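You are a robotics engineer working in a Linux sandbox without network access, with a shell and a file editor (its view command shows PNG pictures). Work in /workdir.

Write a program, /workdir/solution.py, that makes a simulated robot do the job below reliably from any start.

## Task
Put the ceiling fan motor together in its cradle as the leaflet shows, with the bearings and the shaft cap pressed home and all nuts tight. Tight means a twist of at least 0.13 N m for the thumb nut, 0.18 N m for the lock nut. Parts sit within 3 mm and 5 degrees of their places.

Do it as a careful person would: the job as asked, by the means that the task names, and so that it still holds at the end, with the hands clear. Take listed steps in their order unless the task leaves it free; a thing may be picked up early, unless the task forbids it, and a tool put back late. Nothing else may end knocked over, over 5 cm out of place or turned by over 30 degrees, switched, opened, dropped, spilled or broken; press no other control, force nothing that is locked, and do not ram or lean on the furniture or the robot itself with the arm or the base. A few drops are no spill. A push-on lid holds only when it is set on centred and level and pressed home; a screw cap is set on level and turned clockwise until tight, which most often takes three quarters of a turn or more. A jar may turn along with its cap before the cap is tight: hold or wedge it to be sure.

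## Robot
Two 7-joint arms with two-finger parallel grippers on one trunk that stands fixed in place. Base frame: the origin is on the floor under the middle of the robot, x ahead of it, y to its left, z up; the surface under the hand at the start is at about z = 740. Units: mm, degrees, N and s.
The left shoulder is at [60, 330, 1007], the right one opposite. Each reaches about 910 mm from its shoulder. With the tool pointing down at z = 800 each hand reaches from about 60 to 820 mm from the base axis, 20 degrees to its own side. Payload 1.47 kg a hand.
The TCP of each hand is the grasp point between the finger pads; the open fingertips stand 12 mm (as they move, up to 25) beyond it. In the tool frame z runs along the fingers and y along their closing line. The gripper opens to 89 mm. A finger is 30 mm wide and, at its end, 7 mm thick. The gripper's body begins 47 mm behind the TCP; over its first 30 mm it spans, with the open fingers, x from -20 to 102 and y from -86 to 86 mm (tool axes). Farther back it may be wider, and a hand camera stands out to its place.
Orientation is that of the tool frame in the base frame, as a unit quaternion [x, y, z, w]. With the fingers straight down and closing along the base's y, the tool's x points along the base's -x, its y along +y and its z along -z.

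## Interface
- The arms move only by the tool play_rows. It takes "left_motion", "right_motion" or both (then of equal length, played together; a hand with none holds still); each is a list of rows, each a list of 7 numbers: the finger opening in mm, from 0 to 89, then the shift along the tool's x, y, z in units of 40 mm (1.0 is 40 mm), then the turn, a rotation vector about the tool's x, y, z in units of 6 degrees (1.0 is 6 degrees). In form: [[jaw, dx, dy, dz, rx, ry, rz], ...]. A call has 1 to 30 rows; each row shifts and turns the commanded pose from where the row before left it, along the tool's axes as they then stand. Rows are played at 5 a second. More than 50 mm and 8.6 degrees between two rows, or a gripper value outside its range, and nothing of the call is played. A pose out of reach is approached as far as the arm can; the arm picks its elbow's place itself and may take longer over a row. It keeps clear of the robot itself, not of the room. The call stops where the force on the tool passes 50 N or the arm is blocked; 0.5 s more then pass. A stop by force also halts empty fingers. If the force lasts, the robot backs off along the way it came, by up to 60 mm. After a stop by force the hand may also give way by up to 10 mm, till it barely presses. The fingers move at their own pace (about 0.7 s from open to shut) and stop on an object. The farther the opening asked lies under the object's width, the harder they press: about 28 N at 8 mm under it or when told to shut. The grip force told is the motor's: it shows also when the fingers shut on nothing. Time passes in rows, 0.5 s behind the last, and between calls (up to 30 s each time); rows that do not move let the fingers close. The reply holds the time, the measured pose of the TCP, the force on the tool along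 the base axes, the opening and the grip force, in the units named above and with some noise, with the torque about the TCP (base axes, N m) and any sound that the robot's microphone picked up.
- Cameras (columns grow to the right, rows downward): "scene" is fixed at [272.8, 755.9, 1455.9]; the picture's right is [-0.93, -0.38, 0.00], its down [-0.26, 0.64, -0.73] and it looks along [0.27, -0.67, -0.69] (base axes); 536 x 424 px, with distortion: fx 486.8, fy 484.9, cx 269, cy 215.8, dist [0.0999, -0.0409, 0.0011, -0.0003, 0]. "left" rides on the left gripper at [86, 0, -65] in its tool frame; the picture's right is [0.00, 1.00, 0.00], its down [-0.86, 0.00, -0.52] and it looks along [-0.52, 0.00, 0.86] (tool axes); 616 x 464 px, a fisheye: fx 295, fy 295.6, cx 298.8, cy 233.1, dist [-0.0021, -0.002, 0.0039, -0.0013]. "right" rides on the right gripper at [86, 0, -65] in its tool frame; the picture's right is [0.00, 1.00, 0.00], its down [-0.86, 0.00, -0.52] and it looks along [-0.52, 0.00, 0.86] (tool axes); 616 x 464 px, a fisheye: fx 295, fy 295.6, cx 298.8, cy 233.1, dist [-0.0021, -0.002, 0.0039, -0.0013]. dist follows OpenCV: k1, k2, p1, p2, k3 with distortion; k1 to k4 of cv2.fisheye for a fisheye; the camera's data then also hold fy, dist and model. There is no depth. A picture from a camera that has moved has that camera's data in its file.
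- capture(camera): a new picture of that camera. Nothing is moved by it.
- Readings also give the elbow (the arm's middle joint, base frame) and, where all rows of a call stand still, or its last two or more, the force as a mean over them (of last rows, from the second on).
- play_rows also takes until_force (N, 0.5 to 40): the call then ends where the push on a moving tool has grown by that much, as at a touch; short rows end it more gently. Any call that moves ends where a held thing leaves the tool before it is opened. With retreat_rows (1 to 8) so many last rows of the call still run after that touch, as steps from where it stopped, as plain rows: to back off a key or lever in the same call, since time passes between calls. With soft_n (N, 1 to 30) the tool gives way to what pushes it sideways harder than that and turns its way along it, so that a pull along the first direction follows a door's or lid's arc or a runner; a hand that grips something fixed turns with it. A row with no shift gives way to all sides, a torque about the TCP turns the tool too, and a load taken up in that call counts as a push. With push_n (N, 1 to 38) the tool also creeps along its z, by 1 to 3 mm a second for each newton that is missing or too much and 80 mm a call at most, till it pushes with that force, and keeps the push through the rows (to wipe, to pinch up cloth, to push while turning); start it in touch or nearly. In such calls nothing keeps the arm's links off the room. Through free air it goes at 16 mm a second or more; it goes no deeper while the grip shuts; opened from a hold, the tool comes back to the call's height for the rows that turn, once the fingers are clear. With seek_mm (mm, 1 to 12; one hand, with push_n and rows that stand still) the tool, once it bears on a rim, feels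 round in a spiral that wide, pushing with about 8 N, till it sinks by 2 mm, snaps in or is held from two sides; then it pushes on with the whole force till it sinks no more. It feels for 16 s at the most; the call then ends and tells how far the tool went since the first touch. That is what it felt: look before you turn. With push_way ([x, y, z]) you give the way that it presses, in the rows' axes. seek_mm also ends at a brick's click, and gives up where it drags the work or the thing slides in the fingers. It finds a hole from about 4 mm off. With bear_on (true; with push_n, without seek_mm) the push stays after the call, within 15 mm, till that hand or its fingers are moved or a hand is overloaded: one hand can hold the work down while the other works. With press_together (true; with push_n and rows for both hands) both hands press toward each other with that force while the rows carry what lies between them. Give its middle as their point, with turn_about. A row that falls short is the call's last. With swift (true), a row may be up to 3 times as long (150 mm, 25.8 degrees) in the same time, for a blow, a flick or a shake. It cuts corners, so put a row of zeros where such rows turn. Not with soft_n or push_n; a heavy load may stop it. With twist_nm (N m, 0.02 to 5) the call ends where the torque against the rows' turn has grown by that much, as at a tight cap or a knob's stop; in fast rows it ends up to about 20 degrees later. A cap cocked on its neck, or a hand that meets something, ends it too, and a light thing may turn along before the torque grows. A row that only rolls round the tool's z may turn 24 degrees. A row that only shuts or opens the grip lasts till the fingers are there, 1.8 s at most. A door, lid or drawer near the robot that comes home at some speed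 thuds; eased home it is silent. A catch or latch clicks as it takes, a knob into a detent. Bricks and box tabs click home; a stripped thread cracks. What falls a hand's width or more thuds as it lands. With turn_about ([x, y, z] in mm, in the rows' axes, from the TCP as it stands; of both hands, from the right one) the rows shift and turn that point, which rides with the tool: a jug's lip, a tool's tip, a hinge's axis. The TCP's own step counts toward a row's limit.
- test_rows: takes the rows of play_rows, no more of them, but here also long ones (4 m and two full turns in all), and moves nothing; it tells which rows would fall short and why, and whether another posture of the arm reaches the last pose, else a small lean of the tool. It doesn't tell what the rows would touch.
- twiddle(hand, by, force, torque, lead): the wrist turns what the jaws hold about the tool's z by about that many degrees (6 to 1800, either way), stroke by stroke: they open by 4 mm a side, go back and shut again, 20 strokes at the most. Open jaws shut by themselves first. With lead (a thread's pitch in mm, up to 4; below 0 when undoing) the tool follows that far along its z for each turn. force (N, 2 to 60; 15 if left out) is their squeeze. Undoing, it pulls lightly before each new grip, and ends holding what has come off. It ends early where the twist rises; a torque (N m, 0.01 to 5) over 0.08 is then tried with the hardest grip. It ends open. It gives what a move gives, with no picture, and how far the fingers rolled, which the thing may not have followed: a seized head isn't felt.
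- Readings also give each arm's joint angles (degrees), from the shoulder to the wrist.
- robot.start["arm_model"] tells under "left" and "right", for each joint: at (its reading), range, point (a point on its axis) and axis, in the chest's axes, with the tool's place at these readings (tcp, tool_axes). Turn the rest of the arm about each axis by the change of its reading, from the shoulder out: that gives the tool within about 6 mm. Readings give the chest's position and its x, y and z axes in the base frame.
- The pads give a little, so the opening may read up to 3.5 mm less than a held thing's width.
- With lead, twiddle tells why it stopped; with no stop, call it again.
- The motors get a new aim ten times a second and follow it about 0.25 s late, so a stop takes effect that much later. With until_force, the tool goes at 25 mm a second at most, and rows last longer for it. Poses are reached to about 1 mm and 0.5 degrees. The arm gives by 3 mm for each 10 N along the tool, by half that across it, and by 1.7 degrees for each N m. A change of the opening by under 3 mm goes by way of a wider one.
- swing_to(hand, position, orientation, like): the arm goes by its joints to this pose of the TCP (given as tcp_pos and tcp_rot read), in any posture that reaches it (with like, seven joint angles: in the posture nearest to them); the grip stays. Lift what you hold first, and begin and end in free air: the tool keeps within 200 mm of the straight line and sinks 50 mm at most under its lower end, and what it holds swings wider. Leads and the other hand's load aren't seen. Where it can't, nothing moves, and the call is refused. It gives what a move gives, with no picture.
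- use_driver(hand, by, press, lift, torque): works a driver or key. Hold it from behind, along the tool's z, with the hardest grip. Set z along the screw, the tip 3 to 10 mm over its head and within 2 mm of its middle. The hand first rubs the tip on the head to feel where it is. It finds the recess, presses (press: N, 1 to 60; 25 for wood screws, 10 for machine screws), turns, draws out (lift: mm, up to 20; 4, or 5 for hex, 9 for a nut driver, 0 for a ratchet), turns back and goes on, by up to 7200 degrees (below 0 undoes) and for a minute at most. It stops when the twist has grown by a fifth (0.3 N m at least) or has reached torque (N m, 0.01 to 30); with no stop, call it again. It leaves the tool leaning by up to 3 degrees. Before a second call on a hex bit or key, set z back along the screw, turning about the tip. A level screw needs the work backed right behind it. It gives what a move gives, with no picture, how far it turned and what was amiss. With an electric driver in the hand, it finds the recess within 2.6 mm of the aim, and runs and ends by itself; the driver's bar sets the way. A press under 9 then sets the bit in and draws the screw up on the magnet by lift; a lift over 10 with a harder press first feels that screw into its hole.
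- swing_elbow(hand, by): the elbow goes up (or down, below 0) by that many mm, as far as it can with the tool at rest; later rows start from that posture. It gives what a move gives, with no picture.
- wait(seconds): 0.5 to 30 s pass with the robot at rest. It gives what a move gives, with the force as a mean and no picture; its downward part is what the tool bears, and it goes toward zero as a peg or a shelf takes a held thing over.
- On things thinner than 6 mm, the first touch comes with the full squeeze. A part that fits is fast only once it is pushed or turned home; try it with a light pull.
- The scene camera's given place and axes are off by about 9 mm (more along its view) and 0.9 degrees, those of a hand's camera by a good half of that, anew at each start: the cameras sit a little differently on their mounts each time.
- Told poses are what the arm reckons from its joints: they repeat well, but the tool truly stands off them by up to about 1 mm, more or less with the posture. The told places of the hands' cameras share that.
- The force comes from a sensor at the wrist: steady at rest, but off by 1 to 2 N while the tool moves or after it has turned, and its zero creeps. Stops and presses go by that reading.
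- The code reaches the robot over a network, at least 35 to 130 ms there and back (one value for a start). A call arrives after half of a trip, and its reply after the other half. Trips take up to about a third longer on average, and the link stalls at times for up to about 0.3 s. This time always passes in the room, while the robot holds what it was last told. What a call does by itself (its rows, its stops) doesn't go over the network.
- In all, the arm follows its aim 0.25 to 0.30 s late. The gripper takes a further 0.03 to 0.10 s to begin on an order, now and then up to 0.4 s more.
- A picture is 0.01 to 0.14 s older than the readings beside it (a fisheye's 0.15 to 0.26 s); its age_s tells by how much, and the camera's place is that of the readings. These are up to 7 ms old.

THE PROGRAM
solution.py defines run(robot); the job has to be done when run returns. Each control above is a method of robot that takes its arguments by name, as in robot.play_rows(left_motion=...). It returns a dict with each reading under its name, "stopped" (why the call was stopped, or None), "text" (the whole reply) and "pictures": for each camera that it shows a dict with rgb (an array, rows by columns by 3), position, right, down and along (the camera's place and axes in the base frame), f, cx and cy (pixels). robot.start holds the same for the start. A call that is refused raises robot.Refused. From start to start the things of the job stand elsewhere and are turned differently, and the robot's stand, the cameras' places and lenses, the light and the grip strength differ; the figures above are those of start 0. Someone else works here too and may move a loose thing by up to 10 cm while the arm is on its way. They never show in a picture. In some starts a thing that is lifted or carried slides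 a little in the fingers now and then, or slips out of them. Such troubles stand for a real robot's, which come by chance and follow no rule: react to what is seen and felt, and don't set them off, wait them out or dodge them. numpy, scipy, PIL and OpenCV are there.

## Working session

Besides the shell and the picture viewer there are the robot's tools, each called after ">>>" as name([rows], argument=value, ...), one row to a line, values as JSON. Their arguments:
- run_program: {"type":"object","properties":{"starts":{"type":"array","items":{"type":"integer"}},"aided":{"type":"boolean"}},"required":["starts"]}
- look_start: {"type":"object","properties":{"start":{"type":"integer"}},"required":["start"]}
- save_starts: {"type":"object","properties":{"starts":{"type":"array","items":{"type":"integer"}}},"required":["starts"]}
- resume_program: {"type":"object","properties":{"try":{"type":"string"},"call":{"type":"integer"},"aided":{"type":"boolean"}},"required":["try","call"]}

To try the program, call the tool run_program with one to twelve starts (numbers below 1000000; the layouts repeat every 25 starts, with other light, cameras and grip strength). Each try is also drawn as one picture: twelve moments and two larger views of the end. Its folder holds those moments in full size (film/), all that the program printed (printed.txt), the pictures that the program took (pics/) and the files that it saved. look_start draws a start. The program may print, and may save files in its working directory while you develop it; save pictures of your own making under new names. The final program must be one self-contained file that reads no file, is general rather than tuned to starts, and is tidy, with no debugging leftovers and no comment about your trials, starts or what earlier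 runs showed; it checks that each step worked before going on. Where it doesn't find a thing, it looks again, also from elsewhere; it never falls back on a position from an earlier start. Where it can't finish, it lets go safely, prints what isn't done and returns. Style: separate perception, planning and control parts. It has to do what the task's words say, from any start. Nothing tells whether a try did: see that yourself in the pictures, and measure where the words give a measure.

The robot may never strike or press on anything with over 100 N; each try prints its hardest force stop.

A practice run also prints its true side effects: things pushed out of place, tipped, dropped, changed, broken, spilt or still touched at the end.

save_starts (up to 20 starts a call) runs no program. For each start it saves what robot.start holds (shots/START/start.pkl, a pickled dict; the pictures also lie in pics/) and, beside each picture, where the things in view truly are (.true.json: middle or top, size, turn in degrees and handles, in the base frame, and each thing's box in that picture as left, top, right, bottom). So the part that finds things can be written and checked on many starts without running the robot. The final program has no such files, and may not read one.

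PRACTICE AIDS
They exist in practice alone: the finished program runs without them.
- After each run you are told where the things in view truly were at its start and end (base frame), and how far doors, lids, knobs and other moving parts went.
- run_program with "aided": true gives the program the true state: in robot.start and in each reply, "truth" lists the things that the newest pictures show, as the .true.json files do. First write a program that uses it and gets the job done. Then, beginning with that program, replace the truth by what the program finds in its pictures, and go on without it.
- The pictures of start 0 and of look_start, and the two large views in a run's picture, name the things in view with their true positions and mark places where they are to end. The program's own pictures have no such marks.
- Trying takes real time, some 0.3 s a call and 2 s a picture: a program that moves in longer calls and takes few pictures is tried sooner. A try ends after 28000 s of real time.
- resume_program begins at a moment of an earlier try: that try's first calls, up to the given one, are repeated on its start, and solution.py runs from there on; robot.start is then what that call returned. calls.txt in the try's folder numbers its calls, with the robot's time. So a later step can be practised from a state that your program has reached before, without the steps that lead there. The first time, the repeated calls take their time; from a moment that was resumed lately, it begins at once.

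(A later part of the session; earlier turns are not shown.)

>>> run_program(starts=[802,804,805,807,810,812,816,817,821,823])

```text
start 802: the program ran to its end; ended at 1612 s after 969 calls; force stops 0; side effects: none; picture: runs/034_start802/film.png
truly, at the start (base frame, mm): rotor ring middle [761.0, 324.0, 748.0], turned -165.0 degrees; wound fan stator middle [712.0, 114.0, 825.0], turned -97.0 degrees; top cover middle [481.0, 256.0, 760.0], turned 72.0 degrees; capacitor carrier middle [662.0, -292.0, 748.0], turned -176.0 degrees; round capacitor middle [481.0, 79.0, 762.0], turned -11.0 degrees; terminal block middle [518.0, -295.0, 752.0], turned -94.0 degrees; canopy middle [454.0, -473.0, 774.0], turned 165.0 degrees; thumb nut middle [631.0, -141.0, 752.0], turned 4.0 degrees; thumb nut middle [821.0, -351.0, 752.0], turned -151.0 degrees; thumb nut middle [533.0, -129.0, 752.0], turned -6.0 degrees; red bearing middle [655.0, 211.0, 745.0], turned -128.0 degrees; blue bearing middle [460.0, -250.0, 745.0], turned 22.0 degrees; lock nut middle [302.0, -207.0, 747.0], turned 151.0 degrees; shaft cap middle [759.0, -64.0, 747.0], turned -96.0 degrees; black knob nut middle [502.0, -620.0, 858.0], turned -90.0 degrees; bearing bridge middle [502.0, -660.0, 837.0], turned -90.0 degrees
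truly, at the end (base frame, mm): wound fan stator middle [583.0, -31.0, 829.0], turned -111.0 degrees; top cover middle [579.0, -23.0, 798.0], turned 28.0 degrees; capacitor carrier middle [583.0, -31.0, 831.0], turned -90.0 degrees; round capacitor middle [481.0, 79.0, 762.0], turned -11.0 degrees; terminal block middle [518.0, -295.0, 752.0], turned -94.0 degrees; canopy middle [454.0, -473.0, 774.0], turned 165.0 degrees; thumb nut middle [656.0, -33.0, 795.0], turned 1.0 degrees; thumb nut middle [543.0, -94.0, 795.0], turned -145.0 degrees; thumb nut middle [547.0, 35.0, 795.0], turned -21.0 degrees; lock nut middle [249.0, -290.0, 747.0], turned 150.0 degrees; shaft cap middle [759.0, -64.0, 747.0], turned -96.0 degrees; clamp disc middle [537.0, 495.0, 747.0], turned -90.0 degrees; nylon spacer middle [507.0, 405.0, 746.0], turned -90.0 degrees; ring nut middle [577.0, 400.0, 747.0], turned -90.0 degrees; stator hub middle [607.0, 630.0, 800.0], turned -90.0 degrees; driver board middle [667.0, 465.0, 747.0], turned -90.0 degrees
lock nut: the lock nut is not between the fingers
lock nut: the right arm fell short by 190 mm: out of reach
lock nut: the right arm fell short by 190 mm: out of reach
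lock nut: the right arm fell short by 189 mm: out of reach
lock nut: the right arm fell short by 191 mm: out of reach
lock nut: the right arm fell short by 190 mm: out of reach
Out of time after 5760 s, at the robot's 1612 s.

start 804: the program ran to its end; ended at 1488 s after 811 calls; force stops 0; side effects: fan lock is still touched; picture: runs/034_start804/film.png
truly, at the start (base frame, mm): rotor ring middle [870.0, 308.0, 748.0], turned -119.0 degrees; wound fan stator middle [729.0, 24.0, 825.0], turned -91.0 degrees; top cover middle [480.0, 209.0, 760.0], turned 92.0 degrees; capacitor carrier middle [633.0, -235.0, 748.0], turned 163.0 degrees; round capacitor middle [474.0, -16.0, 762.0], turned -51.0 degrees; terminal block middle [355.0, -91.0, 752.0], turned -112.0 degrees; canopy middle [487.0, -299.0, 774.0], turned -168.0 degrees; thumb nut middle [436.0, -437.0, 752.0], turned 171.0 degrees; thumb nut middle [732.0, -291.0, 752.0], turned 43.0 degrees; thumb nut middle [484.0, -81.0, 752.0], turned -127.0 degrees; red bearing middle [752.0, -236.0, 745.0], turned -8.0 degrees; blue bearing middle [727.0, -374.0, 745.0], turned 137.0 degrees; lock nut middle [438.0, -66.0, 747.0], turned -152.0 degrees; shaft cap middle [556.0, -436.0, 747.0], turned 99.0 degrees; bottom cover middle [591.0, -30.0, 771.0], turned -90.0 degrees; wooden stator ring middle [729.0, 24.0, 750.0], turned -91.0 degrees
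truly, at the end (base frame, mm): wound fan stator middle [582.0, -30.0, 829.0], turned -107.0 degrees; top cover middle [578.0, -22.0, 798.0], turned 27.0 degrees; capacitor carrier middle [581.0, -30.0, 831.0], turned -90.0 degrees; round capacitor middle [474.0, -16.0, 762.0], turned -51.0 degrees; terminal block middle [355.0, -91.0, 752.0], turned -112.0 degrees; canopy middle [487.0, -299.0, 774.0], turned -168.0 degrees; thumb nut middle [656.0, -34.0, 795.0], turned -178.0 degrees; thumb nut middle [548.0, 35.0, 795.0], turned 39.0 degrees; thumb nut middle [542.0, -93.0, 795.0], turned -126.0 degrees; lock nut middle [582.0, -30.0, 846.0], turned 153.0 degrees; shaft cap middle [556.0, -436.0, 747.0], turned 99.0 degrees; bottom cover middle [591.0, -31.0, 771.0], turned -93.0 degrees; wooden stator ring middle [728.0, 24.0, 750.0], turned -91.0 degrees; clamp disc middle [537.0, 495.0, 747.0], turned -90.0 degrees; nylon spacer middle [507.0, 405.0, 746.0], turned -90.0 degrees; ring nut middle [577.0, 400.0, 747.0], turned -90.0 degrees
Out of time after 5768 s, at the robot's 1488 s.

start 805: the program ran to its end; ended at 1416 s after 778 calls; force stops 0; side effects: fan lock is still touched; picture: runs/034_start805/film.png
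truly, at the start (base frame, mm): rotor ring middle [765.0, 326.0, 748.0], turned -92.0 degrees; wound fan stator middle [671.0, 186.0, 825.0], turned -104.0 degrees; top cover middle [473.0, 202.0, 760.0], turned -86.0 degrees; capacitor carrier middle [578.0, -184.0, 748.0], turned -81.0 degrees; round capacitor middle [796.0, -303.0, 762.0], turned -51.0 degrees; terminal block middle [483.0, -12.0, 752.0], turned 66.0 degrees; canopy middle [581.0, -346.0, 774.0], turned -77.0 degrees; thumb nut middle [316.0, -223.0, 752.0], turned 142.0 degrees; thumb nut middle [552.0, 86.0, 752.0], turned -148.0 degrees; thumb nut middle [461.0, -352.0, 752.0], turned -110.0 degrees; red bearing middle [754.0, -43.0, 745.0], turned -43.0 degrees; blue bearing middle [692.0, -208.0, 745.0], turned -164.0 degrees; lock nut middle [745.0, -337.0, 747.0], turned 36.0 degrees; shaft cap middle [461.0, -234.0, 747.0], turned 57.0 degrees; bottom cover middle [591.0, -30.0, 771.0], turned -90.0 degrees; black knob nut middle [502.0, -620.0, 858.0], turned -90.0 degrees
truly, at the end (base frame, mm): wound fan stator middle [583.0, -30.0, 829.0], turned -125.0 degrees; top cover middle [592.0, -29.0, 798.0], turned -92.0 degrees; capacitor carrier middle [584.0, -30.0, 831.0], turned -95.0 degrees; terminal block middle [457.0, 51.0, 752.0], turned 66.0 degrees; canopy middle [581.0, -346.0, 774.0], turned -77.0 degrees; thumb nut middle [544.0, -93.0, 795.0], turned 116.0 degrees; thumb nut middle [548.0, 35.0, 795.0], turned -171.0 degrees; thumb nut middle [657.0, -32.0, 795.0], turned -104.0 degrees; lock nut middle [583.0, -30.0, 850.0], turned 65.0 degrees; shaft cap middle [461.0, -234.0, 747.0], turned 57.0 degrees; bottom cover middle [592.0, -30.0, 771.0], turned -92.0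 degrees; wooden stator ring middle [670.0, 186.0, 750.0], turned -104.0 degrees; clamp disc middle [537.0, 495.0, 747.0], turned -90.0 degrees; nylon spacer middle [507.0, 405.0, 746.0], turned -90.0 degrees; ring nut middle [577.0, 400.0, 747.0], turned -90.0 degrees; stator hub middle [607.0, 630.0, 800.0], turned -90.0 degrees
Out of time after 5775 s, at the robot's 1416 s.

start 807: the program ran to its end; ended at 1505 s after 903 calls; force stops 0; side effects: none; picture: runs/034_start807/film.png
truly, at the start (base frame, mm): rotor ring middle [693.0, 399.0, 748.0], turned 8.0 degrees; wound fan stator middle [675.0, 223.0, 825.0], turned -75.0 degrees; top cover middle [481.0, 292.0, 760.0], turned 1.0 degrees; capacitor carrier middle [563.0, -132.0, 748.0], turned 136.0 degrees; round capacitor middle [675.0, -220.0, 762.0], turned -32.0 degrees; terminal block middle [738.0, 108.0, 752.0], turned 151.0 degrees; canopy middle [386.0, -11.0, 774.0], turned 110.0 degrees; thumb nut middle [712.0, -103.0, 752.0], turned -91.0 degrees; thumb nut middle [587.0, 222.0, 752.0], turned -153.0 degrees; thumb nut middle [530.0, -272.0, 752.0], turned 148.0 degrees; red bearing middle [751.0, -20.0, 745.0], turned 88.0 degrees; blue bearing middle [610.0, -249.0, 745.0], turned -6.0 degrees; lock nut middle [669.0, -44.0, 747.0], turned 52.0 degrees; shaft cap middle [415.0, -155.0, 747.0], turned 110.0 degrees; bottom cover middle [591.0, 70.0, 771.0], turned -90.0 degrees; wooden stator ring middle [675.0, 223.0, 750.0], turned -75.0 degrees
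truly, at the end (base frame, mm): wound fan stator middle [583.0, 70.0, 829.0], turned -92.0 degrees; top cover middle [592.0, 70.0, 798.0], turned -91.0 degrees; capacitor carrier middle [583.0, 69.0, 831.0], turned -90.0 degrees; round capacitor middle [675.0, -220.0, 762.0], turned -32.0 degrees; terminal block middle [582.0, 98.0, 838.0], turned 90.0 degrees; canopy middle [428.0, 65.0, 774.0], turned 110.0 degrees; thumb nut middle [544.0, 7.0, 795.0], turned -103.0 degrees; thumb nut middle [656.0, 69.0, 795.0], turned 160.0 degrees; thumb nut middle [547.0, 135.0, 795.0], turned 146.0 degrees; lock nut middle [583.0, 70.0, 846.0], turned 7.0 degrees; shaft cap middle [415.0, -155.0, 747.0], turned 110.0 degrees; black knob nut middle [502.0, -520.0, 858.0], turned -90.0 degrees; bearing bridge middle [502.0, -560.0, 837.0], turned -90.0 degrees; black knob nut middle [502.0, -600.0, 858.0], turned -90.0 degrees; new armature middle [502.0, -560.0, 807.0], turned -90.0 degrees; mixer motor frame middle [502.0, -560.0, 802.0], turned -90.0 degrees
Out of time after 5765 s, at the robot's 1505 s.

start 810: the program ran to its end; ended at 1534 s after 933 calls; force stops 0; side effects: fan capacitor is still touched; picture: runs/034_start810/film.png
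truly, at the start (base frame, mm): rotor ring middle [841.0, 398.0, 748.0], turned 2.0 degrees; wound fan stator middle [725.0, 209.0, 825.0], turned -96.0 degrees; top cover middle [496.0, 338.0, 760.0], turned 74.0 degrees; capacitor carrier middle [554.0, -121.0, 748.0], turned -79.0 degrees; round capacitor middle [458.0, 51.0, 762.0], turned -118.0 degrees; terminal block middle [618.0, -260.0, 752.0], turned 85.0 degrees; canopy middle [342.0, -266.0, 774.0], turned 160.0 degrees; thumb nut middle [541.0, -289.0, 752.0], turned -154.0 degrees; thumb nut middle [738.0, 11.0, 752.0], turned -65.0 degrees; thumb nut middle [693.0, -103.0, 752.0], turned 22.0 degrees; red bearing middle [446.0, 115.0, 745.0], turned 100.0 degrees; blue bearing middle [724.0, -304.0, 745.0], turned -47.0 degrees; lock nut middle [744.0, -98.0, 747.0], turned -149.0 degrees; shaft cap middle [335.0, -54.0, 747.0], turned -110.0 degrees; bottom cover middle [591.0, 70.0, 771.0], turned -90.0 degrees; black knob nut middle [502.0, -520.0, 858.0], turned -90.0 degrees
truly, at the end (base frame, mm): wound fan stator middle [582.0, 70.0, 829.0], turned -115.0 degrees; top cover middle [577.0, 79.0, 798.0], turned 28.0 degrees; capacitor carrier middle [583.0, 70.0, 831.0], turned -91.0 degrees; round capacitor middle [582.0, 42.0, 848.0], turned -73.0 degrees; terminal block middle [583.0, 99.0, 838.0], turned 90.0 degrees; canopy middle [342.0, -266.0, 774.0], turned 160.0 degrees; thumb nut middle [548.0, 136.0, 795.0], turned -142.0 degrees; thumb nut middle [656.0, 68.0, 795.0], turned 169.0 degrees; thumb nut middle [543.0, 8.0, 795.0], turned -4.0 degrees; lock nut middle [582.0, 70.0, 846.0], turned -177.0 degrees; shaft cap middle [335.0, -54.0, 747.0], turned -110.0 degrees;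 bottom cover middle [591.0, 70.0, 771.0], turned -92.0 degrees; wooden stator ring middle [724.0, 209.0, 750.0], turned -96.0 degrees; ring nut middle [577.0, 500.0, 747.0], turned -90.0 degrees; nylon spacer middle [507.0, 505.0, 746.0], turned -90.0 degrees; clamp disc middle [537.0, 595.0, 747.0], turned -90.0 degrees
Out of time after 5772 s, at the robot's 1534 s.

start 812: the program ran to its end; ended at 1528 s after 901 calls; force stops 0; side effects: fan capacitor is still touched; picture: runs/034_start812/film.png
truly, at the start (base frame, mm): rotor ring middle [707.0, 419.0, 748.0], turned 167.0 degrees; wound fan stator middle [700.0, 252.0, 825.0], turned -64.0 degrees; top cover middle [453.0, 308.0, 760.0], turned 43.0 degrees; capacitor carrier middle [498.0, -185.0, 748.0], turned 32.0 degrees; round capacitor middle [870.0, -124.0, 762.0], turned -78.0 degrees; terminal block middle [759.0, 59.0, 752.0], turned 31.0 degrees; canopy middle [358.0, -242.0, 774.0], turned 178.0 degrees; thumb nut middle [394.0, 45.0, 752.0], turned -99.0 degrees; thumb nut middle [613.0, -222.0, 752.0], turned -170.0 degrees; thumb nut middle [621.0, -326.0, 752.0], turned -20.0 degrees; red bearing middle [468.0, 130.0, 745.0], turned -104.0 degrees; blue bearing middle [781.0, -257.0, 745.0], turned -167.0 degrees; lock nut middle [443.0, 66.0, 747.0], turned 111.0 degrees; shaft cap middle [551.0, -322.0, 747.0], turned -139.0 degrees; black knob nut middle [502.0, -520.0, 858.0], turned -90.0 degrees; bottom cover middle [591.0, 70.0, 771.0], turned -90.0 degrees
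truly, at the end (base frame, mm): wound fan stator middle [582.0, 71.0, 829.0], turned -82.0 degrees; top cover middle [583.0, 80.0, 798.0], turned -7.0 degrees; capacitor carrier middle [583.0, 71.0, 831.0], turned -90.0 degrees; round capacitor middle [585.0, 43.0, 942.0], turned -15.0 degrees; terminal block middle [582.0, 100.0, 838.0], turned -89.0 degrees; canopy middle [358.0, -242.0, 774.0], turned 178.0 degrees; thumb nut middle [656.0, 68.0, 795.0], turned -94.0 degrees; thumb nut middle [547.0, 136.0, 795.0], turned -145.0 degrees; thumb nut middle [543.0, 8.0, 795.0], turned -21.0 degrees; lock nut middle [582.0, 71.0, 846.0], turned 82.0 degrees; shaft cap middle [551.0, -322.0, 747.0], turned -139.0 degrees; bottom cover middle [591.0, 70.0, 771.0], turned -92.0 degrees; ring nut middle [577.0, 500.0, 747.0], turned -90.0 degrees; nylon spacer middle [507.0, 505.0, 746.0], turned -90.0 degrees; clamp disc middle [537.0, 595.0, 747.0], turned -90.0 degrees; driver board middle [667.0, 565.0, 747.0], turned -90.0 degrees
Out of time after 5765 s, at the robot's 1528 s.

start 816: the program ran to its end; ended at 1551 s after 964 calls; force stops 0; side effects: none; picture: runs/034_start816/film.png
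truly, at the start (base frame, mm): rotor ring middle [661.0, 380.0, 748.0], turned 20.0 degrees; wound fan stator middle [654.0, 210.0, 825.0], turned -75.0 degrees; top cover middle [468.0, 339.0, 760.0], turned -19.0 degrees; capacitor carrier middle [399.0, 46.0, 748.0], turned 9.0 degrees; round capacitor middle [868.0, -152.0, 762.0], turned -31.0 degrees; terminal block middle [669.0, -58.0, 752.0], turned 145.0 degrees; canopy middle [536.0, -185.0, 774.0], turned 122.0 degrees; thumb nut middle [473.0, 170.0, 752.0], turned -137.0 degrees; thumb nut middle [737.0, -144.0, 752.0], turned 5.0 degrees; thumb nut middle [463.0, -346.0, 752.0], turned -162.0 degrees; red bearing middle [391.0, 167.0, 745.0], turned 159.0 degrees; blue bearing middle [739.0, 41.0, 745.0], turned 94.0 degrees; lock nut middle [667.0, -157.0, 747.0], turned -15.0 degrees; shaft cap middle [422.0, -175.0, 747.0], turned 161.0 degrees; black knob nut middle [502.0, -520.0, 858.0], turned -90.0 degrees; bottom cover middle [591.0, 70.0, 771.0], turned -90.0 degrees
truly, at the end (base frame, mm): wound fan stator middle [583.0, 69.0, 829.0], turned -92.0 degrees; top cover middle [592.0, 69.0, 798.0], turned -91.0 degrees; capacitor carrier middle [582.0, 69.0, 831.0], turned -90.0 degrees; terminal block middle [669.0, -58.0, 752.0], turned 145.0 degrees; canopy middle [536.0, -185.0, 774.0], turned 122.0 degrees; thumb nut middle [656.0, 69.0, 795.0], turned -162.0 degrees; thumb nut middle [545.0, 6.0, 795.0], turned -8.0 degrees; thumb nut middle [546.0, 134.0, 795.0], turned -144.0 degrees; lock nut middle [667.0, -157.0, 747.0], turned -15.0 degrees; shaft cap middle [422.0, -175.0, 747.0], turned 161.0 degrees; bottom cover middle [592.0, 69.0, 771.0], turned -91.0 degrees; scrap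 tray middle [667.0, -415.0, 755.0], turned -90.0 degrees; ring nut middle [577.0, 500.0, 747.0], turned -90.0 degrees; nylon spacer middle [507.0, 505.0, 746.0], turned -90.0 degrees; clamp disc middle [537.0, 595.0, 747.0], turned -90.0 degrees; driver board middle [667.0, 565.0, 747.0], turned -90.0 degrees
red bearing: the part slipped out of the fingers
carrier: the part slipped out of the fingers
carrier: the part slipped out of the fingers
Out of time after 5764 s, at the robot's 1551 s.

start 817: the program ran to its end; ended at 1372 s after 837 calls; force stops 0; side effects: none; picture: runs/034_start817/film.png
truly, at the start (base frame, mm): rotor ring middle [643.0, 404.0, 748.0], turned 8.0 degrees; wound fan stator middle [733.0, 136.0, 815.0], turned 0.0 degrees; top cover middle [423.0, 342.0, 760.0], turned -88.0 degrees; capacitor carrier middle [594.0, -49.0, 748.0], turned -36.0 degrees; round capacitor middle [403.0, 90.0, 762.0], turned 149.0 degrees; terminal block middle [338.0, -48.0, 752.0], turned 28.0 degrees; canopy middle [652.0, -223.0, 774.0], turned -107.0 degrees; thumb nut middle [471.0, 44.0, 752.0], turned 38.0 degrees; thumb nut middle [489.0, -175.0, 752.0], turned -128.0 degrees; thumb nut middle [379.0, 23.0, 752.0], turned -11.0 degrees; red bearing middle [704.0, -25.0, 745.0], turned -157.0 degrees; blue bearing middle [472.0, 129.0, 745.0], turned 102.0 degrees; lock nut middle [466.0, -52.0, 747.0], turned 19.0 degrees; shaft cap middle [742.0, 41.0, 747.0], turned -139.0 degrees; bottom cover middle [591.0, 120.0, 771.0], turned -90.0 degrees; black knob nut middle [502.0, -470.0, 858.0], turned -90.0 degrees
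truly, at the end (base frame, mm): wound fan stator middle [583.0, 119.0, 829.0], turned 106.0 degrees; top cover middle [592.0, 119.0, 798.0], turned -92.0 degrees; capacitor carrier middle [582.0, 119.0, 831.0], turned 20.0 degrees; round capacitor middle [403.0, 90.0, 762.0], turned 149.0 degrees; terminal block middle [338.0, -48.0, 752.0], turned 28.0 degrees; canopy middle [652.0, -223.0, 774.0], turned -107.0 degrees; thumb nut middle [657.0, 118.0, 795.0], turned 27.0 degrees; thumb nut middle [544.0, 56.0, 795.0], turned -141.0 degrees; thumb nut middle [547.0, 185.0, 795.0], turned -9.0 degrees; lock nut middle [583.0, 119.0, 846.0], turned 101.0 degrees; shaft cap middle [742.0, 41.0, 747.0], turned -139.0 degrees; bottom cover middle [592.0, 119.0, 771.0], turned -91.0 degrees; wooden stator ring middle [717.0, 245.0, 750.0], turned -90.0 degrees; ring nut middle [577.0, 550.0, 747.0], turned -90.0 degrees; nylon spacer middle [507.0, 555.0, 746.0], turned -90.0 degrees; leaflet middle [891.0, 120.0, 873.0], turned -90.0 degrees
Out of time after 5762 s, at the robot's 1372 s.

start 821: the program ran to its end; ended at 1492 s after 908 calls; force stops 0; side effects: none; picture: runs/034_start821/film.png
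truly, at the start (base frame, mm): rotor ring middle [726.0, 416.0, 748.0], turned 118.0 degrees; wound fan stator middle [675.0, 261.0, 825.0], turned -71.0 degrees; top cover middle [453.0, 304.0, 760.0], turned -77.0 degrees; capacitor carrier middle [602.0, -84.0, 748.0], turned -11.0 degrees; round capacitor middle [313.0, -64.0, 762.0], turned -148.0 degrees; terminal block middle [358.0, 78.0, 752.0], turned -9.0 degrees; canopy middle [436.0, -318.0, 774.0], turned 0.0 degrees; thumb nut middle [416.0, -108.0, 752.0], turned -71.0 degrees; thumb nut middle [499.0, -61.0, 752.0], turned -59.0 degrees; thumb nut middle [416.0, 65.0, 752.0], turned 92.0 degrees; red bearing middle [478.0, 97.0, 745.0], turned 163.0 degrees; blue bearing middle [560.0, -245.0, 745.0], turned -151.0 degrees; lock nut middle [736.0, -310.0, 747.0], turned -117.0 degrees; shaft cap middle [613.0, -198.0, 747.0], turned -43.0 degrees; bottom cover middle [591.0, 70.0, 771.0], turned -90.0 degrees
truly, at the end (base frame, mm): wound fan stator middle [583.0, 70.0, 829.0], turned -89.0 degrees; top cover middle [592.0, 70.0, 798.0], turned -91.0 degrees; capacitor carrier middle [583.0, 70.0, 831.0], turned -91.0 degrees; round capacitor middle [313.0, -64.0, 762.0], turned -148.0 degrees; terminal block middle [584.0, 98.0, 838.0], turned -91.0 degrees; canopy middle [436.0, -318.0, 774.0], turned 0.0 degrees; thumb nut middle [544.0, 6.0, 795.0], turned -100.0 degrees; thumb nut middle [546.0, 135.0, 795.0], turned -74.0 degrees; thumb nut middle [656.0, 69.0, 795.0], turned 81.0 degrees; lock nut middle [583.0, 70.0, 846.0], turned -141.0 degrees; shaft cap middle [613.0, -198.0, 747.0], turned -43.0 degrees; bottom cover middle [592.0, 70.0, 771.0], turned -91.0 degrees; black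 knob nut middle [502.0, -520.0, 858.0], turned -90.0 degrees; bearing bridge middle [502.0, -560.0, 837.0], turned -90.0 degrees; black knob nut middle [502.0, -600.0, 858.0], turned -90.0 degrees; new armature middle [502.0, -560.0, 807.0], turned -90.0 degrees
Out of time after 5760 s, at the robot's 1492 s.

start 823: the program ran to its end; ended at 1516 s after 891 calls; force stops 0; side effects: none; picture: runs/034_start823/film.png
truly, at the start (base frame, mm): rotor ring middle [733.0, 420.0, 748.0], turned 104.0 degrees; wound fan stator middle [739.0, 277.0, 825.0], turned -77.0 degrees; top cover middle [538.0, 279.0, 760.0], turned 86.0 degrees; capacitor carrier middle [600.0, -117.0, 748.0], turned -89.0 degrees; round capacitor middle [464.0, 91.0, 762.0], turned 179.0 degrees; terminal block middle [403.0, -239.0, 752.0], turned 165.0 degrees; canopy middle [687.0, -282.0, 774.0], turned 165.0 degrees; thumb nut middle [394.0, -71.0, 752.0], turned 156.0 degrees; thumb nut middle [476.0, 14.0, 752.0], turned 76.0 degrees; thumb nut middle [750.0, -50.0, 752.0], turned 138.0 degrees; red bearing middle [796.0, -114.0, 745.0], turned 120.0 degrees; blue bearing middle [769.0, 71.0, 745.0], turned -116.0 degrees; lock nut middle [500.0, -83.0, 747.0], turned 146.0 degrees; shaft cap middle [508.0, 96.0, 747.0], turned -150.0 degrees; bottom cover middle [641.0, 70.0, 771.0], turned -90.0 degrees; black knob nut middle [552.0, -520.0, 858.0], turned -90.0 degrees
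truly, at the end (base frame, mm): wound fan stator middle [632.0, 71.0, 829.0], turned -95.0 degrees; top cover middle [627.0, 79.0, 798.0], turned 29.0 degrees; capacitor carrier middle [632.0, 70.0, 831.0], turned -90.0 degrees; round capacitor middle [464.0, 91.0, 762.0], turned 179.0 degrees; terminal block middle [633.0, 99.0, 838.0], turned -89.0 degrees; canopy middle [687.0, -282.0, 774.0], turned 165.0 degrees; thumb nut middle [596.0, 135.0, 795.0], turned 159.0 degrees; thumb nut middle [706.0, 69.0, 795.0], turned 62.0 degrees; thumb nut middle [594.0, 7.0, 795.0], turned 126.0 degrees; lock nut middle [632.0, 71.0, 846.0], turned 104.0 degrees; shaft cap middle [508.0, 96.0, 747.0], turned -150.0 degrees; bottom cover middle [641.0, 70.0, 771.0], turned -91.0 degrees; wooden stator ring middle [739.0, 277.0, 750.0], turned -77.0 degrees; nylon spacer middle [557.0, 505.0, 746.0], turned -90.0 degrees; ring nut middle [627.0, 500.0, 747.0], turned -90.0 degrees; leaflet middle [941.0, 70.0, 873.0], turned -90.0 degrees
Out of time after 5767 s, at the robot's 1516 s.
```

```bash
cd /workdir && cp /tmp/final_034.py solution.py && grep -c OutOfTime solution.py; cat src/40_arm.py; tail -150 runs/034_start802/calls.txt | cut -c1-70 | awk 'NR%3==0'
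```

```text
0


# ======================================================================================
# Control: one arm
# ======================================================================================

class Setback(Exception):
    """A step has not gone as planned."""


class Missing(Setback):
    """A part is not where it was thought to be."""


class Lost(Setback):
    """A part has been searched for in vain."""


def rows_along(poses, jaw, stride):
    """Rows of even length, at most stride mm and 8 degrees each, through a chain of poses."""
    legs = [(place_of(b) - place_of(a), rotation_vector(b[:3, :3] @ a[:3, :3].T)) for a, b in zip(poses, poses[1:])]
    lengths = [max(np.linalg.norm(shift) / stride, np.linalg.norm(turn) / 8, 1e-6) for shift, turn in legs]
    ends, rows, last = np.cumsum(lengths), [], poses[0]
    for time in np.linspace(0, ends[-1], int(np.ceil(ends[-1])) + 1)[1:]:
        leg = min(np.searchsorted(ends, time), len(legs) - 1)
        shift, turn = np.array(legs[leg]) * (1 - (ends[leg] - time) / lengths[leg])
        pose = frame(place_of(poses[leg]) + shift, rotation(turn) @ poses[leg][:3, :3])
        step, last = inverse(last) @ pose, pose
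        rows.append([jaw, *place_of(step) / 40, *rotation_vector(step) / 6])
    return rows


def gap(pose, goal, point=(0, 0, 0)):
    """How far a point that rides with the tool is from its goal, and how far the tool is turned from it."""
    return (np.linalg.norm(transform(pose, point) - transform(goal, point)),
            np.linalg.norm(rotation_vector(inverse(pose) @ goal)))


class Arm:
    """Moves one arm from its measured pose, and keeps its last readings."""
    COMPLIANCE = 0.5

    def __init__(self, robot, side):
        self.robot, self.side = robot, side
        self.mount, self.held_width, self.sounds = np.eye(4), None, []
        self.read(robot.start)
        self.jaw = min(self.opening, 89)

    def read(self, reply):
        position, quaternion = reply[self.side + "_tcp_pos"], reply[self.side + "_tcp_rot"]
        self.pose = frame(position, Rotation.from_quat(quaternion).as_matrix())
        self.opening, self.force = reply[self.side + "_opening"], np.array(reply[self.side + "_force"])
        self.joints = np.array(reply[self.side + "_joint angles"])
        self.time, self.stopped, self.text = reply["time"], reply["stopped"] or "", reply["text"]
        self.sounds += re.findall(r"\b(snap|pop)\b", self.text)
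        if self.held_width and self.opening < 0.6 * self.held_width:
            self.held_width = None
            raise Missing("the part slipped out of the fingers")

    def call(self, control, **arguments):
        try:
            self.read(getattr(self.robot, control)(**arguments))
        except self.robot.Refused as refusal:
            raise Setback(f"{control} was refused: {refusal}") from refusal

    def play(self, rows, **options):
        for first in range(0, len(rows), 30):
            motion = np.array(rows[first:first + 30], float).tolist()
            self.call("play_rows", **{self.side + "_motion": motion}, **options)
            if self.stopped or "out of reach" in self.text:
                break

    def still(self, count):
        return [[self.jaw, 0, 0, 0, 0, 0, 0]] * count

    def look(self):
        """A view from the hand's camera, once the arm is at rest."""
        self.call("wait", seconds=0.5)
        picture = self.robot.capture(camera=self.side)["pictures"][self.side]
        return View(picture, self.mount, Body(hand_shape(self.opening), self.pose))

    def swing(self, pose, joints):
        self.call("swing_to", hand=self.side, position=place_of(pose).tolist(),
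                  orientation=Rotation.from_matrix(pose[:3, :3]).as_quat().tolist(), like=joints.tolist())

    def follow(self, poses, stride=None):
        """Goes through the poses in free air."""
        self.play(rows_along([self.pose, *poses], self.jaw, stride or (20 if self.held_width else 35)) + self.still(1))
        distance, angle = gap(self.pose, poses[-1])
        if distance > 9 or angle > 4:
            raise Setback(f"the {self.side} arm fell short by {distance:.0f} mm: {self.stopped or 'out of reach'}")

    def move(self, pose, stride=None):
        self.follow([pose], stride)

    def settle(self, pose, point=(0, 0, 0), tolerance=0.5):
        """Goes to a near pose and works off what the arm stands off it, as felt at a point of the tool."""
        for _ in range(4):
            here = transform(self.pose, point)
            shift, turn = transform(pose, point) - here, rotation_vector(pose[:3, :3] @ self.pose[:3, :3].T)
            turn *= np.linalg.norm(turn) > tolerance + 0.15
            if np.linalg.norm(shift * (1, 1, 0.4)) < tolerance and not turn.any():
                break
            share = 1 if np.linalg.norm(shift) > 2.5 else 0.7
            goal = shifted(turned(self.pose, share * turn, here), share * shift)
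            self.play(rows_along([self.pose, goal], self.jaw, 8) + self.still(1))

    def touch(self, pose, force=4, stride=2):
        """Goes toward a pose until it meets something; tells whether it did."""
        self.play(rows_along([self.pose, pose], self.jaw, stride), until_force=force)
        return bool(self.stopped)

    def press(self, force, rows=None, **options):
        """Pushes straight down, through the rows if any are given."""
        self.play(rows or self.still(8), push_n=force, push_way=(-Z @ self.pose[:3, :3]).tolist(), **options)

    def ease_off(self):
        """Takes back a push, so that the hand stays where it is when it lets go."""
        level = self.pose[2, 3]
        for _ in range(4):
            if self.force[2] < 2.5 or self.pose[2, 3] > level + 0.7:
                break
            self.play(rows_along([self.pose, raised(self.pose, self.COMPLIANCE * self.force[2])], self.jaw, 8))

    def open(self, opening):
        self.jaw, self.held_width = min(opening, 89), None
        self.play(self.still(2))

    def grasp(self, width):
        """Shuts the fingers on a thing of that width."""
        self.open(0)
        if abs(self.opening - width) > 2.5:
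            found = self.opening
            self.open(width + APPROACH_PLAY)
            raise Missing(f"the fingers shut to {found:.1f} mm instead of {width:.1f} mm")
        self.held_width = width

    def roll(self, angle, advance=0.0, **options):
        """Rolls about the tool's z, clockwise as seen from above, and advances along it."""
        count = int(abs(angle) / 20.01) + 1
        self.play(self.still(1) + [[self.jaw, 0, 0, advance / 40 / count, 0, 0, angle / 6 / count]] * count, **options)

    def twiddle(self, angle, torque, pitch):
        """Turns the nut between the fingers; tells whether it resisted with that torque."""
        self.held_width = None
        self.call("twiddle", hand=self.side, by=angle, torque=torque, lead=pitch)
        self.jaw = self.opening
        return "rose to the torque" in self.text
822 1379.7 s capture
825 1383.3 s capture
828 1389.8 s play_rows
831 1393.5 s play_rows
834 1397.1 s play_rows
837 1400.8 s play_rows
840 1405.0 s play_rows
843 1417.8 s play_rows
846 1420.0 s capture
849 1427.9 s play_rows
852 1430.1 s capture
855 1434.1 s play_rows
858 1440.9 s play_rows
861 1444.8 s play_rows
864 1448.6 s play_rows
867 1452.3 s play_rows
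870 1456.6 s play_rows
873 1461.2 s wait
876 1464.8 s wait
879 1468.5 s wait
882 1472.2 s wait
885 1476.8 s swing_to
888 1489.5 s play_rows
891 1492.1 s play_rows
894 1499.6 s play_rows
897 1502.4 s play_rows
900 1508.7 s play_rows
903 1513.1 s wait
906 1516.8 s wait
909 1520.6 s wait
912 1524.3 s wait
915 1529.0 s swing_to
918 1532.0 s capture
921 1535.8 s capture
924 1539.5 s capture
927 1543.2 s capture
930 1557.7 s play_rows
933 1560.9 s wait
936 1567.8 s play_rows
939 1570.9 s wait
942 1574.0 s play_rows
945 1580.0 s swing_to
948 1583.1 s capture
951 1586.7 s capture
954 1590.4 s capture
957 1594.1 s capture
960 1600.4 s play_rows
963 1604.0 s play_rows
966 1607.8 s play_rows
969 1611.5 s play_rows
```

```bash
cd /workdir && sed -n '1,112p;150,190p' src/30_plan.py; grep -n "def route" -B22 -A32 src/30_plan.py; ls runs/034_start802 ; ls runs/034_start802/pics | tail -16
```

```text
# ======================================================================================
# Planning: reach, room, grasps and routes
# ======================================================================================

APPROACH_PLAY = 16
RELEASE_PLAY = 9
LOOK_RISE = 60
YAWS = np.arange(0, 360, 15.0)


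class Kinematics:
    """An arm's joints, solved with the elbow near the upright plane through the shoulder."""
    EASE = np.array([1, 1, 0.2, 1, 1, 1, 1])

    def __init__(self, model, chest):
        self.zero, self.limits = np.array(model["at"]), np.array(model["range"])
        self.points = transform(chest, model["point"])
        self.axes = unit(np.array(model["axis"]) @ chest[:3, :3].T)
        axes = Rotation.from_matrix(np.array(model["tool_axes"]).T).as_matrix()
        self.tool, self.shoulder = chest @ frame(model["tcp"], axes), self.points[0]
        self.length = np.linalg.norm(np.diff(self.points[[0, 3, 4]], axis=0), axis=1).sum()

    def forward(self, joints):
        """The tool's pose, and each joint's point and axis."""
        pose, points, axes = np.eye(4), [], []
        for point, axis, angle in zip(self.points, self.axes, joints - self.zero):
            points.append(pose[:3, :3] @ point + pose[:3, 3])
            axes.append(pose[:3, :3] @ axis)
            pose = pose @ turned(np.eye(4), axis * angle, point)
        return pose @ self.tool, np.array(points), np.array(axes)

    def easy_yaw(self, place):
        """The hand's yaw at a place that leaves the last joint in the middle of its range."""
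        return bearing(place - self.shoulder) + 180

    def inward(self, pose):
        return unit((self.shoulder - place_of(pose)) * (1, 1, 0))

    def roll(self, pose):
        return wrap(hand_yaw(pose) - self.easy_yaw(place_of(pose)))

    def solve(self, pose):
        """Joint angles for a tool pose and the mm of reach left over, or None."""
        goal = place_of(pose)
        if np.linalg.norm(goal - 247 * pose[:3, 2] - self.shoulder) > self.length + 80:
            return None
        joints = np.array([bearing(goal - self.shoulder) * self.axes[0, 2], 20, 0, 90, 0, 70,
                           -self.roll(pose) * self.axes[6] @ self.tool[:3, 2]])
        for _ in range(25):
            tool, points, axes = self.forward(joints)
            error = np.r_[(goal - place_of(tool)) / 300, cv2.Rodrigues(pose[:3, :3] @ tool[:3, :3].T)[0].ravel()]
            if np.linalg.norm(error) < 2e-3:
                spare = self.length - np.linalg.norm(points[4] - self.shoulder)
                return (joints, spare) if self.leeway(joints) > 0 else None
            jacobian = np.c_[np.cross(axes, place_of(tool) - points) / 300, axes].T * self.EASE
            damping = 1e-4 + 0.05 * min(error @ error, 1)
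            pull = np.linalg.solve(jacobian @ jacobian.T + damping * np.eye(6), error)
            joints += np.degrees(self.EASE * (pull @ jacobian))
        return None

    def leeway(self, joints):
        return min((joints - self.limits[:, 0]).min(), (self.limits[:, 1] - joints).min())

    def strain(self, pose, reserve=7):
        """A cost for a stretched or folded arm and a straight or far rolled wrist; infinite out of reach."""
        joints, spare = self.solve(pose) or (None, 0)
        if spare < reserve or self.leeway(joints) < 7:
            return np.inf
        excesses = np.maximum([35 - spare, joints[3] - 145, 25 - joints[5]], 0)
        return excesses @ excesses / 400 + (joints[6] / 150) ** 4

    def eased(self, pose):
        """A pose in free air, leaning a little if the arm would have to stretch for it."""
        axis = np.cross(Z, self.inward(pose))
        leaning = (turned(pose, axis * angle, place_of(pose)) for angle in (0, 1.5, 3, 5))
        return next((other for other in leaning if (self.solve(other) or (None, 0))[1] > 7), pose)


class Room:
    """What the hands have to keep clear of: the relief and the parts."""
    CROWDING = ((20, 0.0), (14, 0.3), (9, 0.8), (5, 2.0), (2.5, 5.0), (0.5, 12.0))

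    def __init__(self, relief, parts):
        self.relief, self.parts = relief, parts

    def lift(self, points, beside, above, without=()):
        """How far clouds of points must rise to keep the margins beside and above everything."""
        tops = self.relief.tops(points, beside)
        low, high = points.reshape(-1, 3).min(0), points.reshape(-1, 3).max(0)
        for x, y, bore, radius, top in chain(*(part.columns() for part in self.parts if part not in without)):
            reach = radius + beside
            if top + above > low[2] and low[0] - reach < x < high[0] + reach and low[1] - reach < y < high[1] + reach:
                distance = np.hypot(points[..., 0] - x, points[..., 1] - y)
                tops = np.maximum(tops, np.where((distance < reach) & (distance >= bore - beside), top, -1e3))
        return np.maximum((tops + above - points[..., 2]).max(-1), 0)

    def crowding(self, tool, opening, without=()):
        """A cost for how near the hand comes to anything; infinite if it would touch."""
        points = transform(tool, hand_points(round(opening), 7))
        return next((cost for margin, cost in self.CROWDING if self.lift(points, margin, 1.5, without) == 0), np.inf)


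def grip_on(hold, yaw, lean):
    """The tool's pose in the frame of the part it holds. A leaning hand takes it with its lower corner."""
    turn = pointing_down(yaw, lean)
    behind = 10 - 0.15 * lean if lean else 15
    corner = behind * heading(yaw) + max(hold.contact - behind * np.tan(np.radians(lean)), hold.lowest) * Z
    return frame(corner - turn @ (-15, 0, fingertip(hold.width)) + hold.aside * turn[:, 1], turn)


            if cost < 15:
                yield cost, hand, turn, width


def burden(opening, part=None, grip=None):
    """Points on the hand and on what it holds, in the tool frame."""
    points = hand_points(round(opening), 14)
    return np.vstack([points, transform(grip, part.kind.shape.surface)]) if part else points


@dataclass
class Transfer:
    """A way to move a part: the hand, its pose on the part, its opening, and the part's pose in its goal's frame."""
    side: str
    hand: np.ndarray
    width: float
    spin: np.ndarray
    cost: float


class Planner:
    def __init__(self, kinematics, room):
        self.kinematics, self.room = kinematics, room

    def cost(self, side, tool, opening, rise, without=()):
        """The cost of a hand standing at a pose that it comes down to from higher up."""
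        arm = self.kinematics[side]
        across = -tool[1, 3] * SIDES[side]
        if across > 210:
            return np.inf
        strain = arm.strain(raised(tool, rise)) + max(0, across - 60) / 100
        if strain < np.inf and span(place_of(tool), arm.shoulder) < 500:
            strain += arm.strain(tool)
        return strain + (self.room.crowding(tool, opening, without) if strain < np.inf else 0)

    def taking_cost(self, side, part, hand, width):
        tool = part.pose @ hand
        if lowest(transform(tool, burden(width))) < TABLE + 1:
            return np.inf
        return self.cost(side, tool, width + APPROACH_PLAY, LOOK_RISE + 8, [part]) + 8 * abs(tool[2, 1])

317-                tool = shifted(hover, offset + rise * Z)
318-                if rise < 45 and self.kinematics[side].strain(tool) < np.inf:
319-                    choices.append((worth(tool) / (1 + (np.linalg.norm(offset) + 3 * rise) / 150), tool))
320-            best.append(max(choices, key=lambda choice: choice[0])[1])
321-        return best
322-
323-    def viewpoints(self, side, camera, point, size):
324-        """Poses of the open hand from which its camera sees a thing at a point from near, and from up to four sides."""
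325-        arm, mount, found = self.kinematics[side], transform(inverse(camera.hand.pose), camera.eye), []
326-        for angle in arm.easy_yaw(point) + np.array([135, 45, -45, -135]):
327-            choices = [(np.inf, None)]
328-            for away, roll, lean in product((90, 40), (0, -45, 45, -90, 90), (0, 15, 31, 45)):
329-                turn = pointing_down(arm.easy_yaw(point) + roll, lean)
330-                eye = point + (away + size) * heading(angle) + (125 + 1.5 * size) * Z
331-                tool = self.clear_of_all(frame(eye - turn @ mount, turn), burden(89))
332-                view = camera.seen_from(tool, 89)
333-                in_sight = view.shows(point + grid(size + 8, (size + 8) / 2)).all()
334-                if in_sight and lowest(transform(tool, burden(89))) > TABLE + 35:
335-                    choices.append((arm.strain(raised(tool, 40)) + (view.eye[2] - eye[2] - away) / 30, tool))
336-            found.append(min(choices, key=lambda choice: choice[0]))
337-        return [tool for cost, tool in found if cost < np.inf]
338-
339:    def route(self, side, start, goal, points, floor, without=()):
340-        """Poses from above the start to above the goal, as low as floor and the room allow; None if there is none."""
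341-        arm, middle = self.kinematics[side], (place_of(start) + place_of(goal)) / 2
342-        across = np.cross(unit((place_of(goal) - place_of(start)) * (1, 1, 0)), Z)
343-        vias = [middle + offset * across for offset in (0, 70, -70, 150, -150, 240, -240)]
344-        vias.append((middle + arm.shoulder * 0.4) / 1.4)
345-        routes = [self.heights(self.sweep_path(side, start, via, goal), points, floor, without) for via in vias]
346-        for poses in sorted(routes, key=route_cost):
347-            if all(arm.solve(arm.eased(pose)) for pose in poses[::-2]):
348-                return [arm.eased(pose) for pose in poses]
349-        return None
350-
351-    def sweep_path(self, side, start, via, goal):
352-        """A level curve through a point, along which the wrist rolls within its range."""
353-        arm, a, b = self.kinematics[side], place_of(start), place_of(goal)
354-        yaws = [hand_yaw(start), hand_yaw(goal)]
355-        slants = [rotation(-Z * yaw) @ pose[:3, :3] for yaw, pose in zip(yaws, (start, goal))]
356-        yaws = [arm.easy_yaw(place_of(pose)) + arm.roll(pose) for pose in (start, goal)]
357-        slant = rotation_vector(slants[1] @ slants[0].T)
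358-        count = int(max((span(a, via) + span(via, b)) / 15, abs(yaws[1] - yaws[0]) / 7, np.linalg.norm(slant) / 5)) + 2
359-        return [frame(a + t * (b - a) + 4 * t * (1 - t) * (via - (a + b) / 2) * (1, 1, 0),
360-                      rotation(Z * (yaws[0] + t * (yaws[1] - yaws[0]))) @ rotation(t * slant) @ slants[0])
361-                for t in np.linspace(0, 1, count)]
362-
363-    def heights(self, poses, points, floor, without):
364-        clouds = np.array([transform(pose, points) for pose in poses])
365-        places = np.array([place_of(pose) for pose in poses])
366-        run = np.r_[0, np.cumsum(np.linalg.norm(np.diff(places[:, :2], axis=0), axis=1) + 2)]
367-        sunk = np.maximum(clouds[..., 2].min(1) - TABLE - 20, 0)
368-        clouds[..., 2] -= sunk[:, None]
369-        least = places[:, 2] - sunk + self.room.lift(clouds, 16, 14, without)
370-        level = places[:, 2] - clouds[..., 2].min(1) - sunk + floor
371-        least = np.maximum(least, np.minimum(level, np.minimum(places[0, 2] + 20 + run, places[-1, 2] + run[-1] - run)))
372-        least[[0, -1]] = np.maximum(least, places[:, 2])[[0, -1]]
373-        least = (least - 1.2 * np.maximum(abs(run[:, None] - run) - 20, 0)).max(1)
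374-        return [raised(pose, z - pose[2, 3]) for pose, z in zip(poses, least)]
375-
376-
377:def route_cost(poses):
378-    places = np.array([place_of(pose) for pose in poses])
379-    steps = np.linalg.norm(np.diff(places, axis=0), axis=1)
380-    return steps.sum() + (steps * (places[1:, 2] - TABLE)).sum() / 150
381-
382-
383-def seat_pose(seat, reference, height):
384-    """A part's pose at a height over its seat, from the pose of the part it is placed by."""
385-    up = reference[:3, 2]
386-    place = transform(reference, (*seat.at, 0)) + up / up[2] * (TABLE + height - reference[2, 3])
387-    return upright(*place, CARRIER_YAW if seat.kind is CARRIER else yaw_of(reference))
388-
389-
390-def way_down(seat, goal, mouth):
391-    """A part's poses on its way down: past the mouth of its seat or the shaft's tip, and a little beyond its goal."""
392-    corners = [(mouth, seat.entry + 6), (mouth, seat.entry - 8), (place_of(goal), seat.rest + 18)]
393-    corners = corners[:3 if seat.entry - seat.rest > 28 else 1] + [(corners[-1][0], seat.rest - 4)]
394-    places = [np.array([*at[:2], goal[2, 3] + height - seat.rest]) for at, height in corners]
395-    legs = [np.linspace(a, b, 2 + int((a[2] - b[2]) / 40))[1:] for a, b in zip(places, places[1:])]
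396-    return [frame(place, goal[:3, :3]) for place in np.vstack([places[0], *legs])]
calls.txt
film
film.png
pics
printed.txt
solution.py
968_left.json
968_left.png
971_left.json
971_left.png
974_left.json
974_left.png
979_right.json
979_right.png
982_right.json
982_right.png
985_right.json
985_right.png
989_right.json
989_right.png
996_right.json
996_right.png
```

View /workdir/runs/034_start802/film.png

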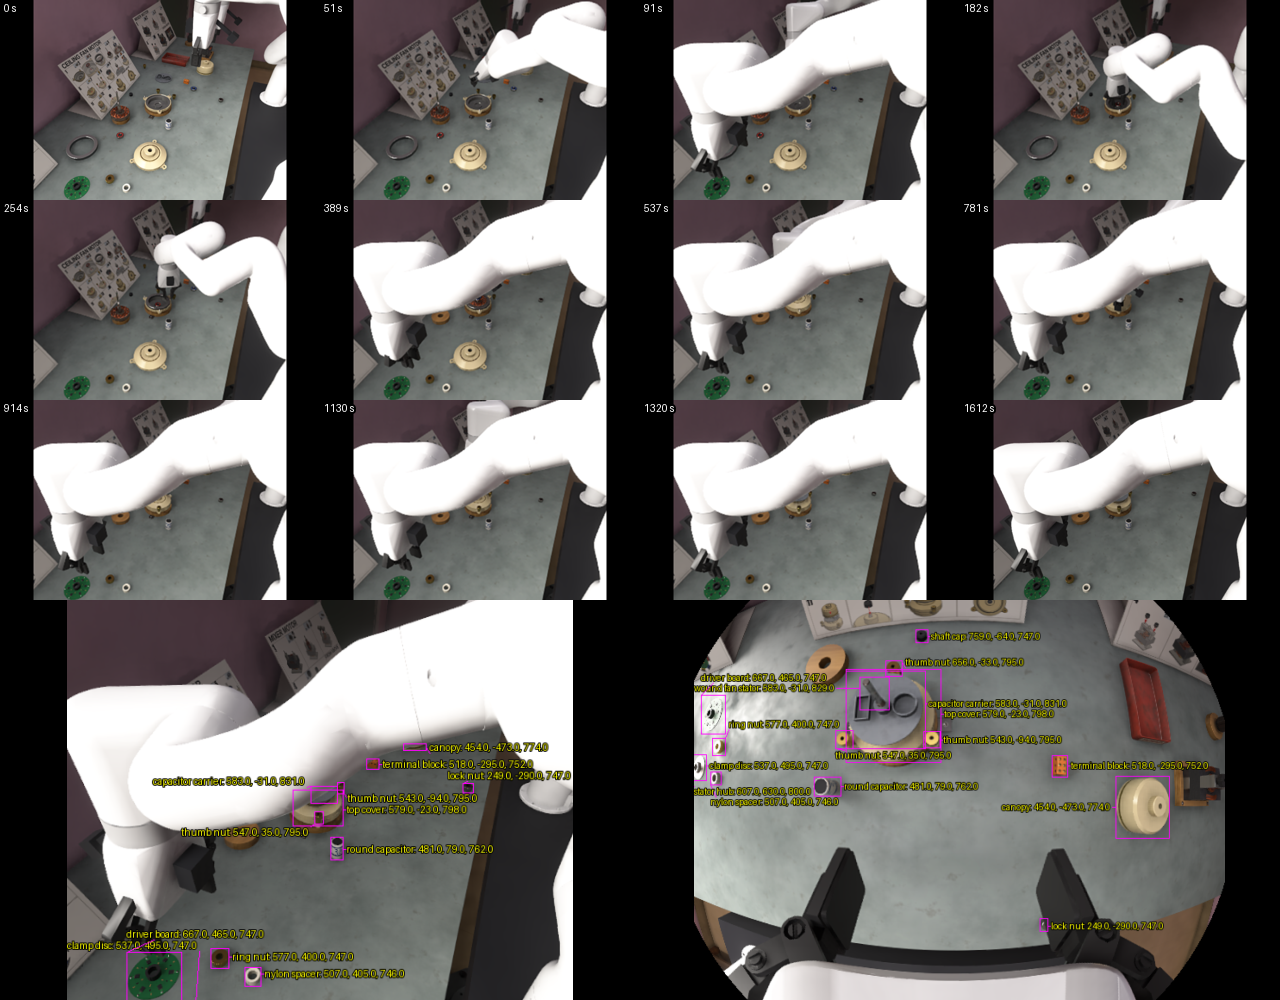

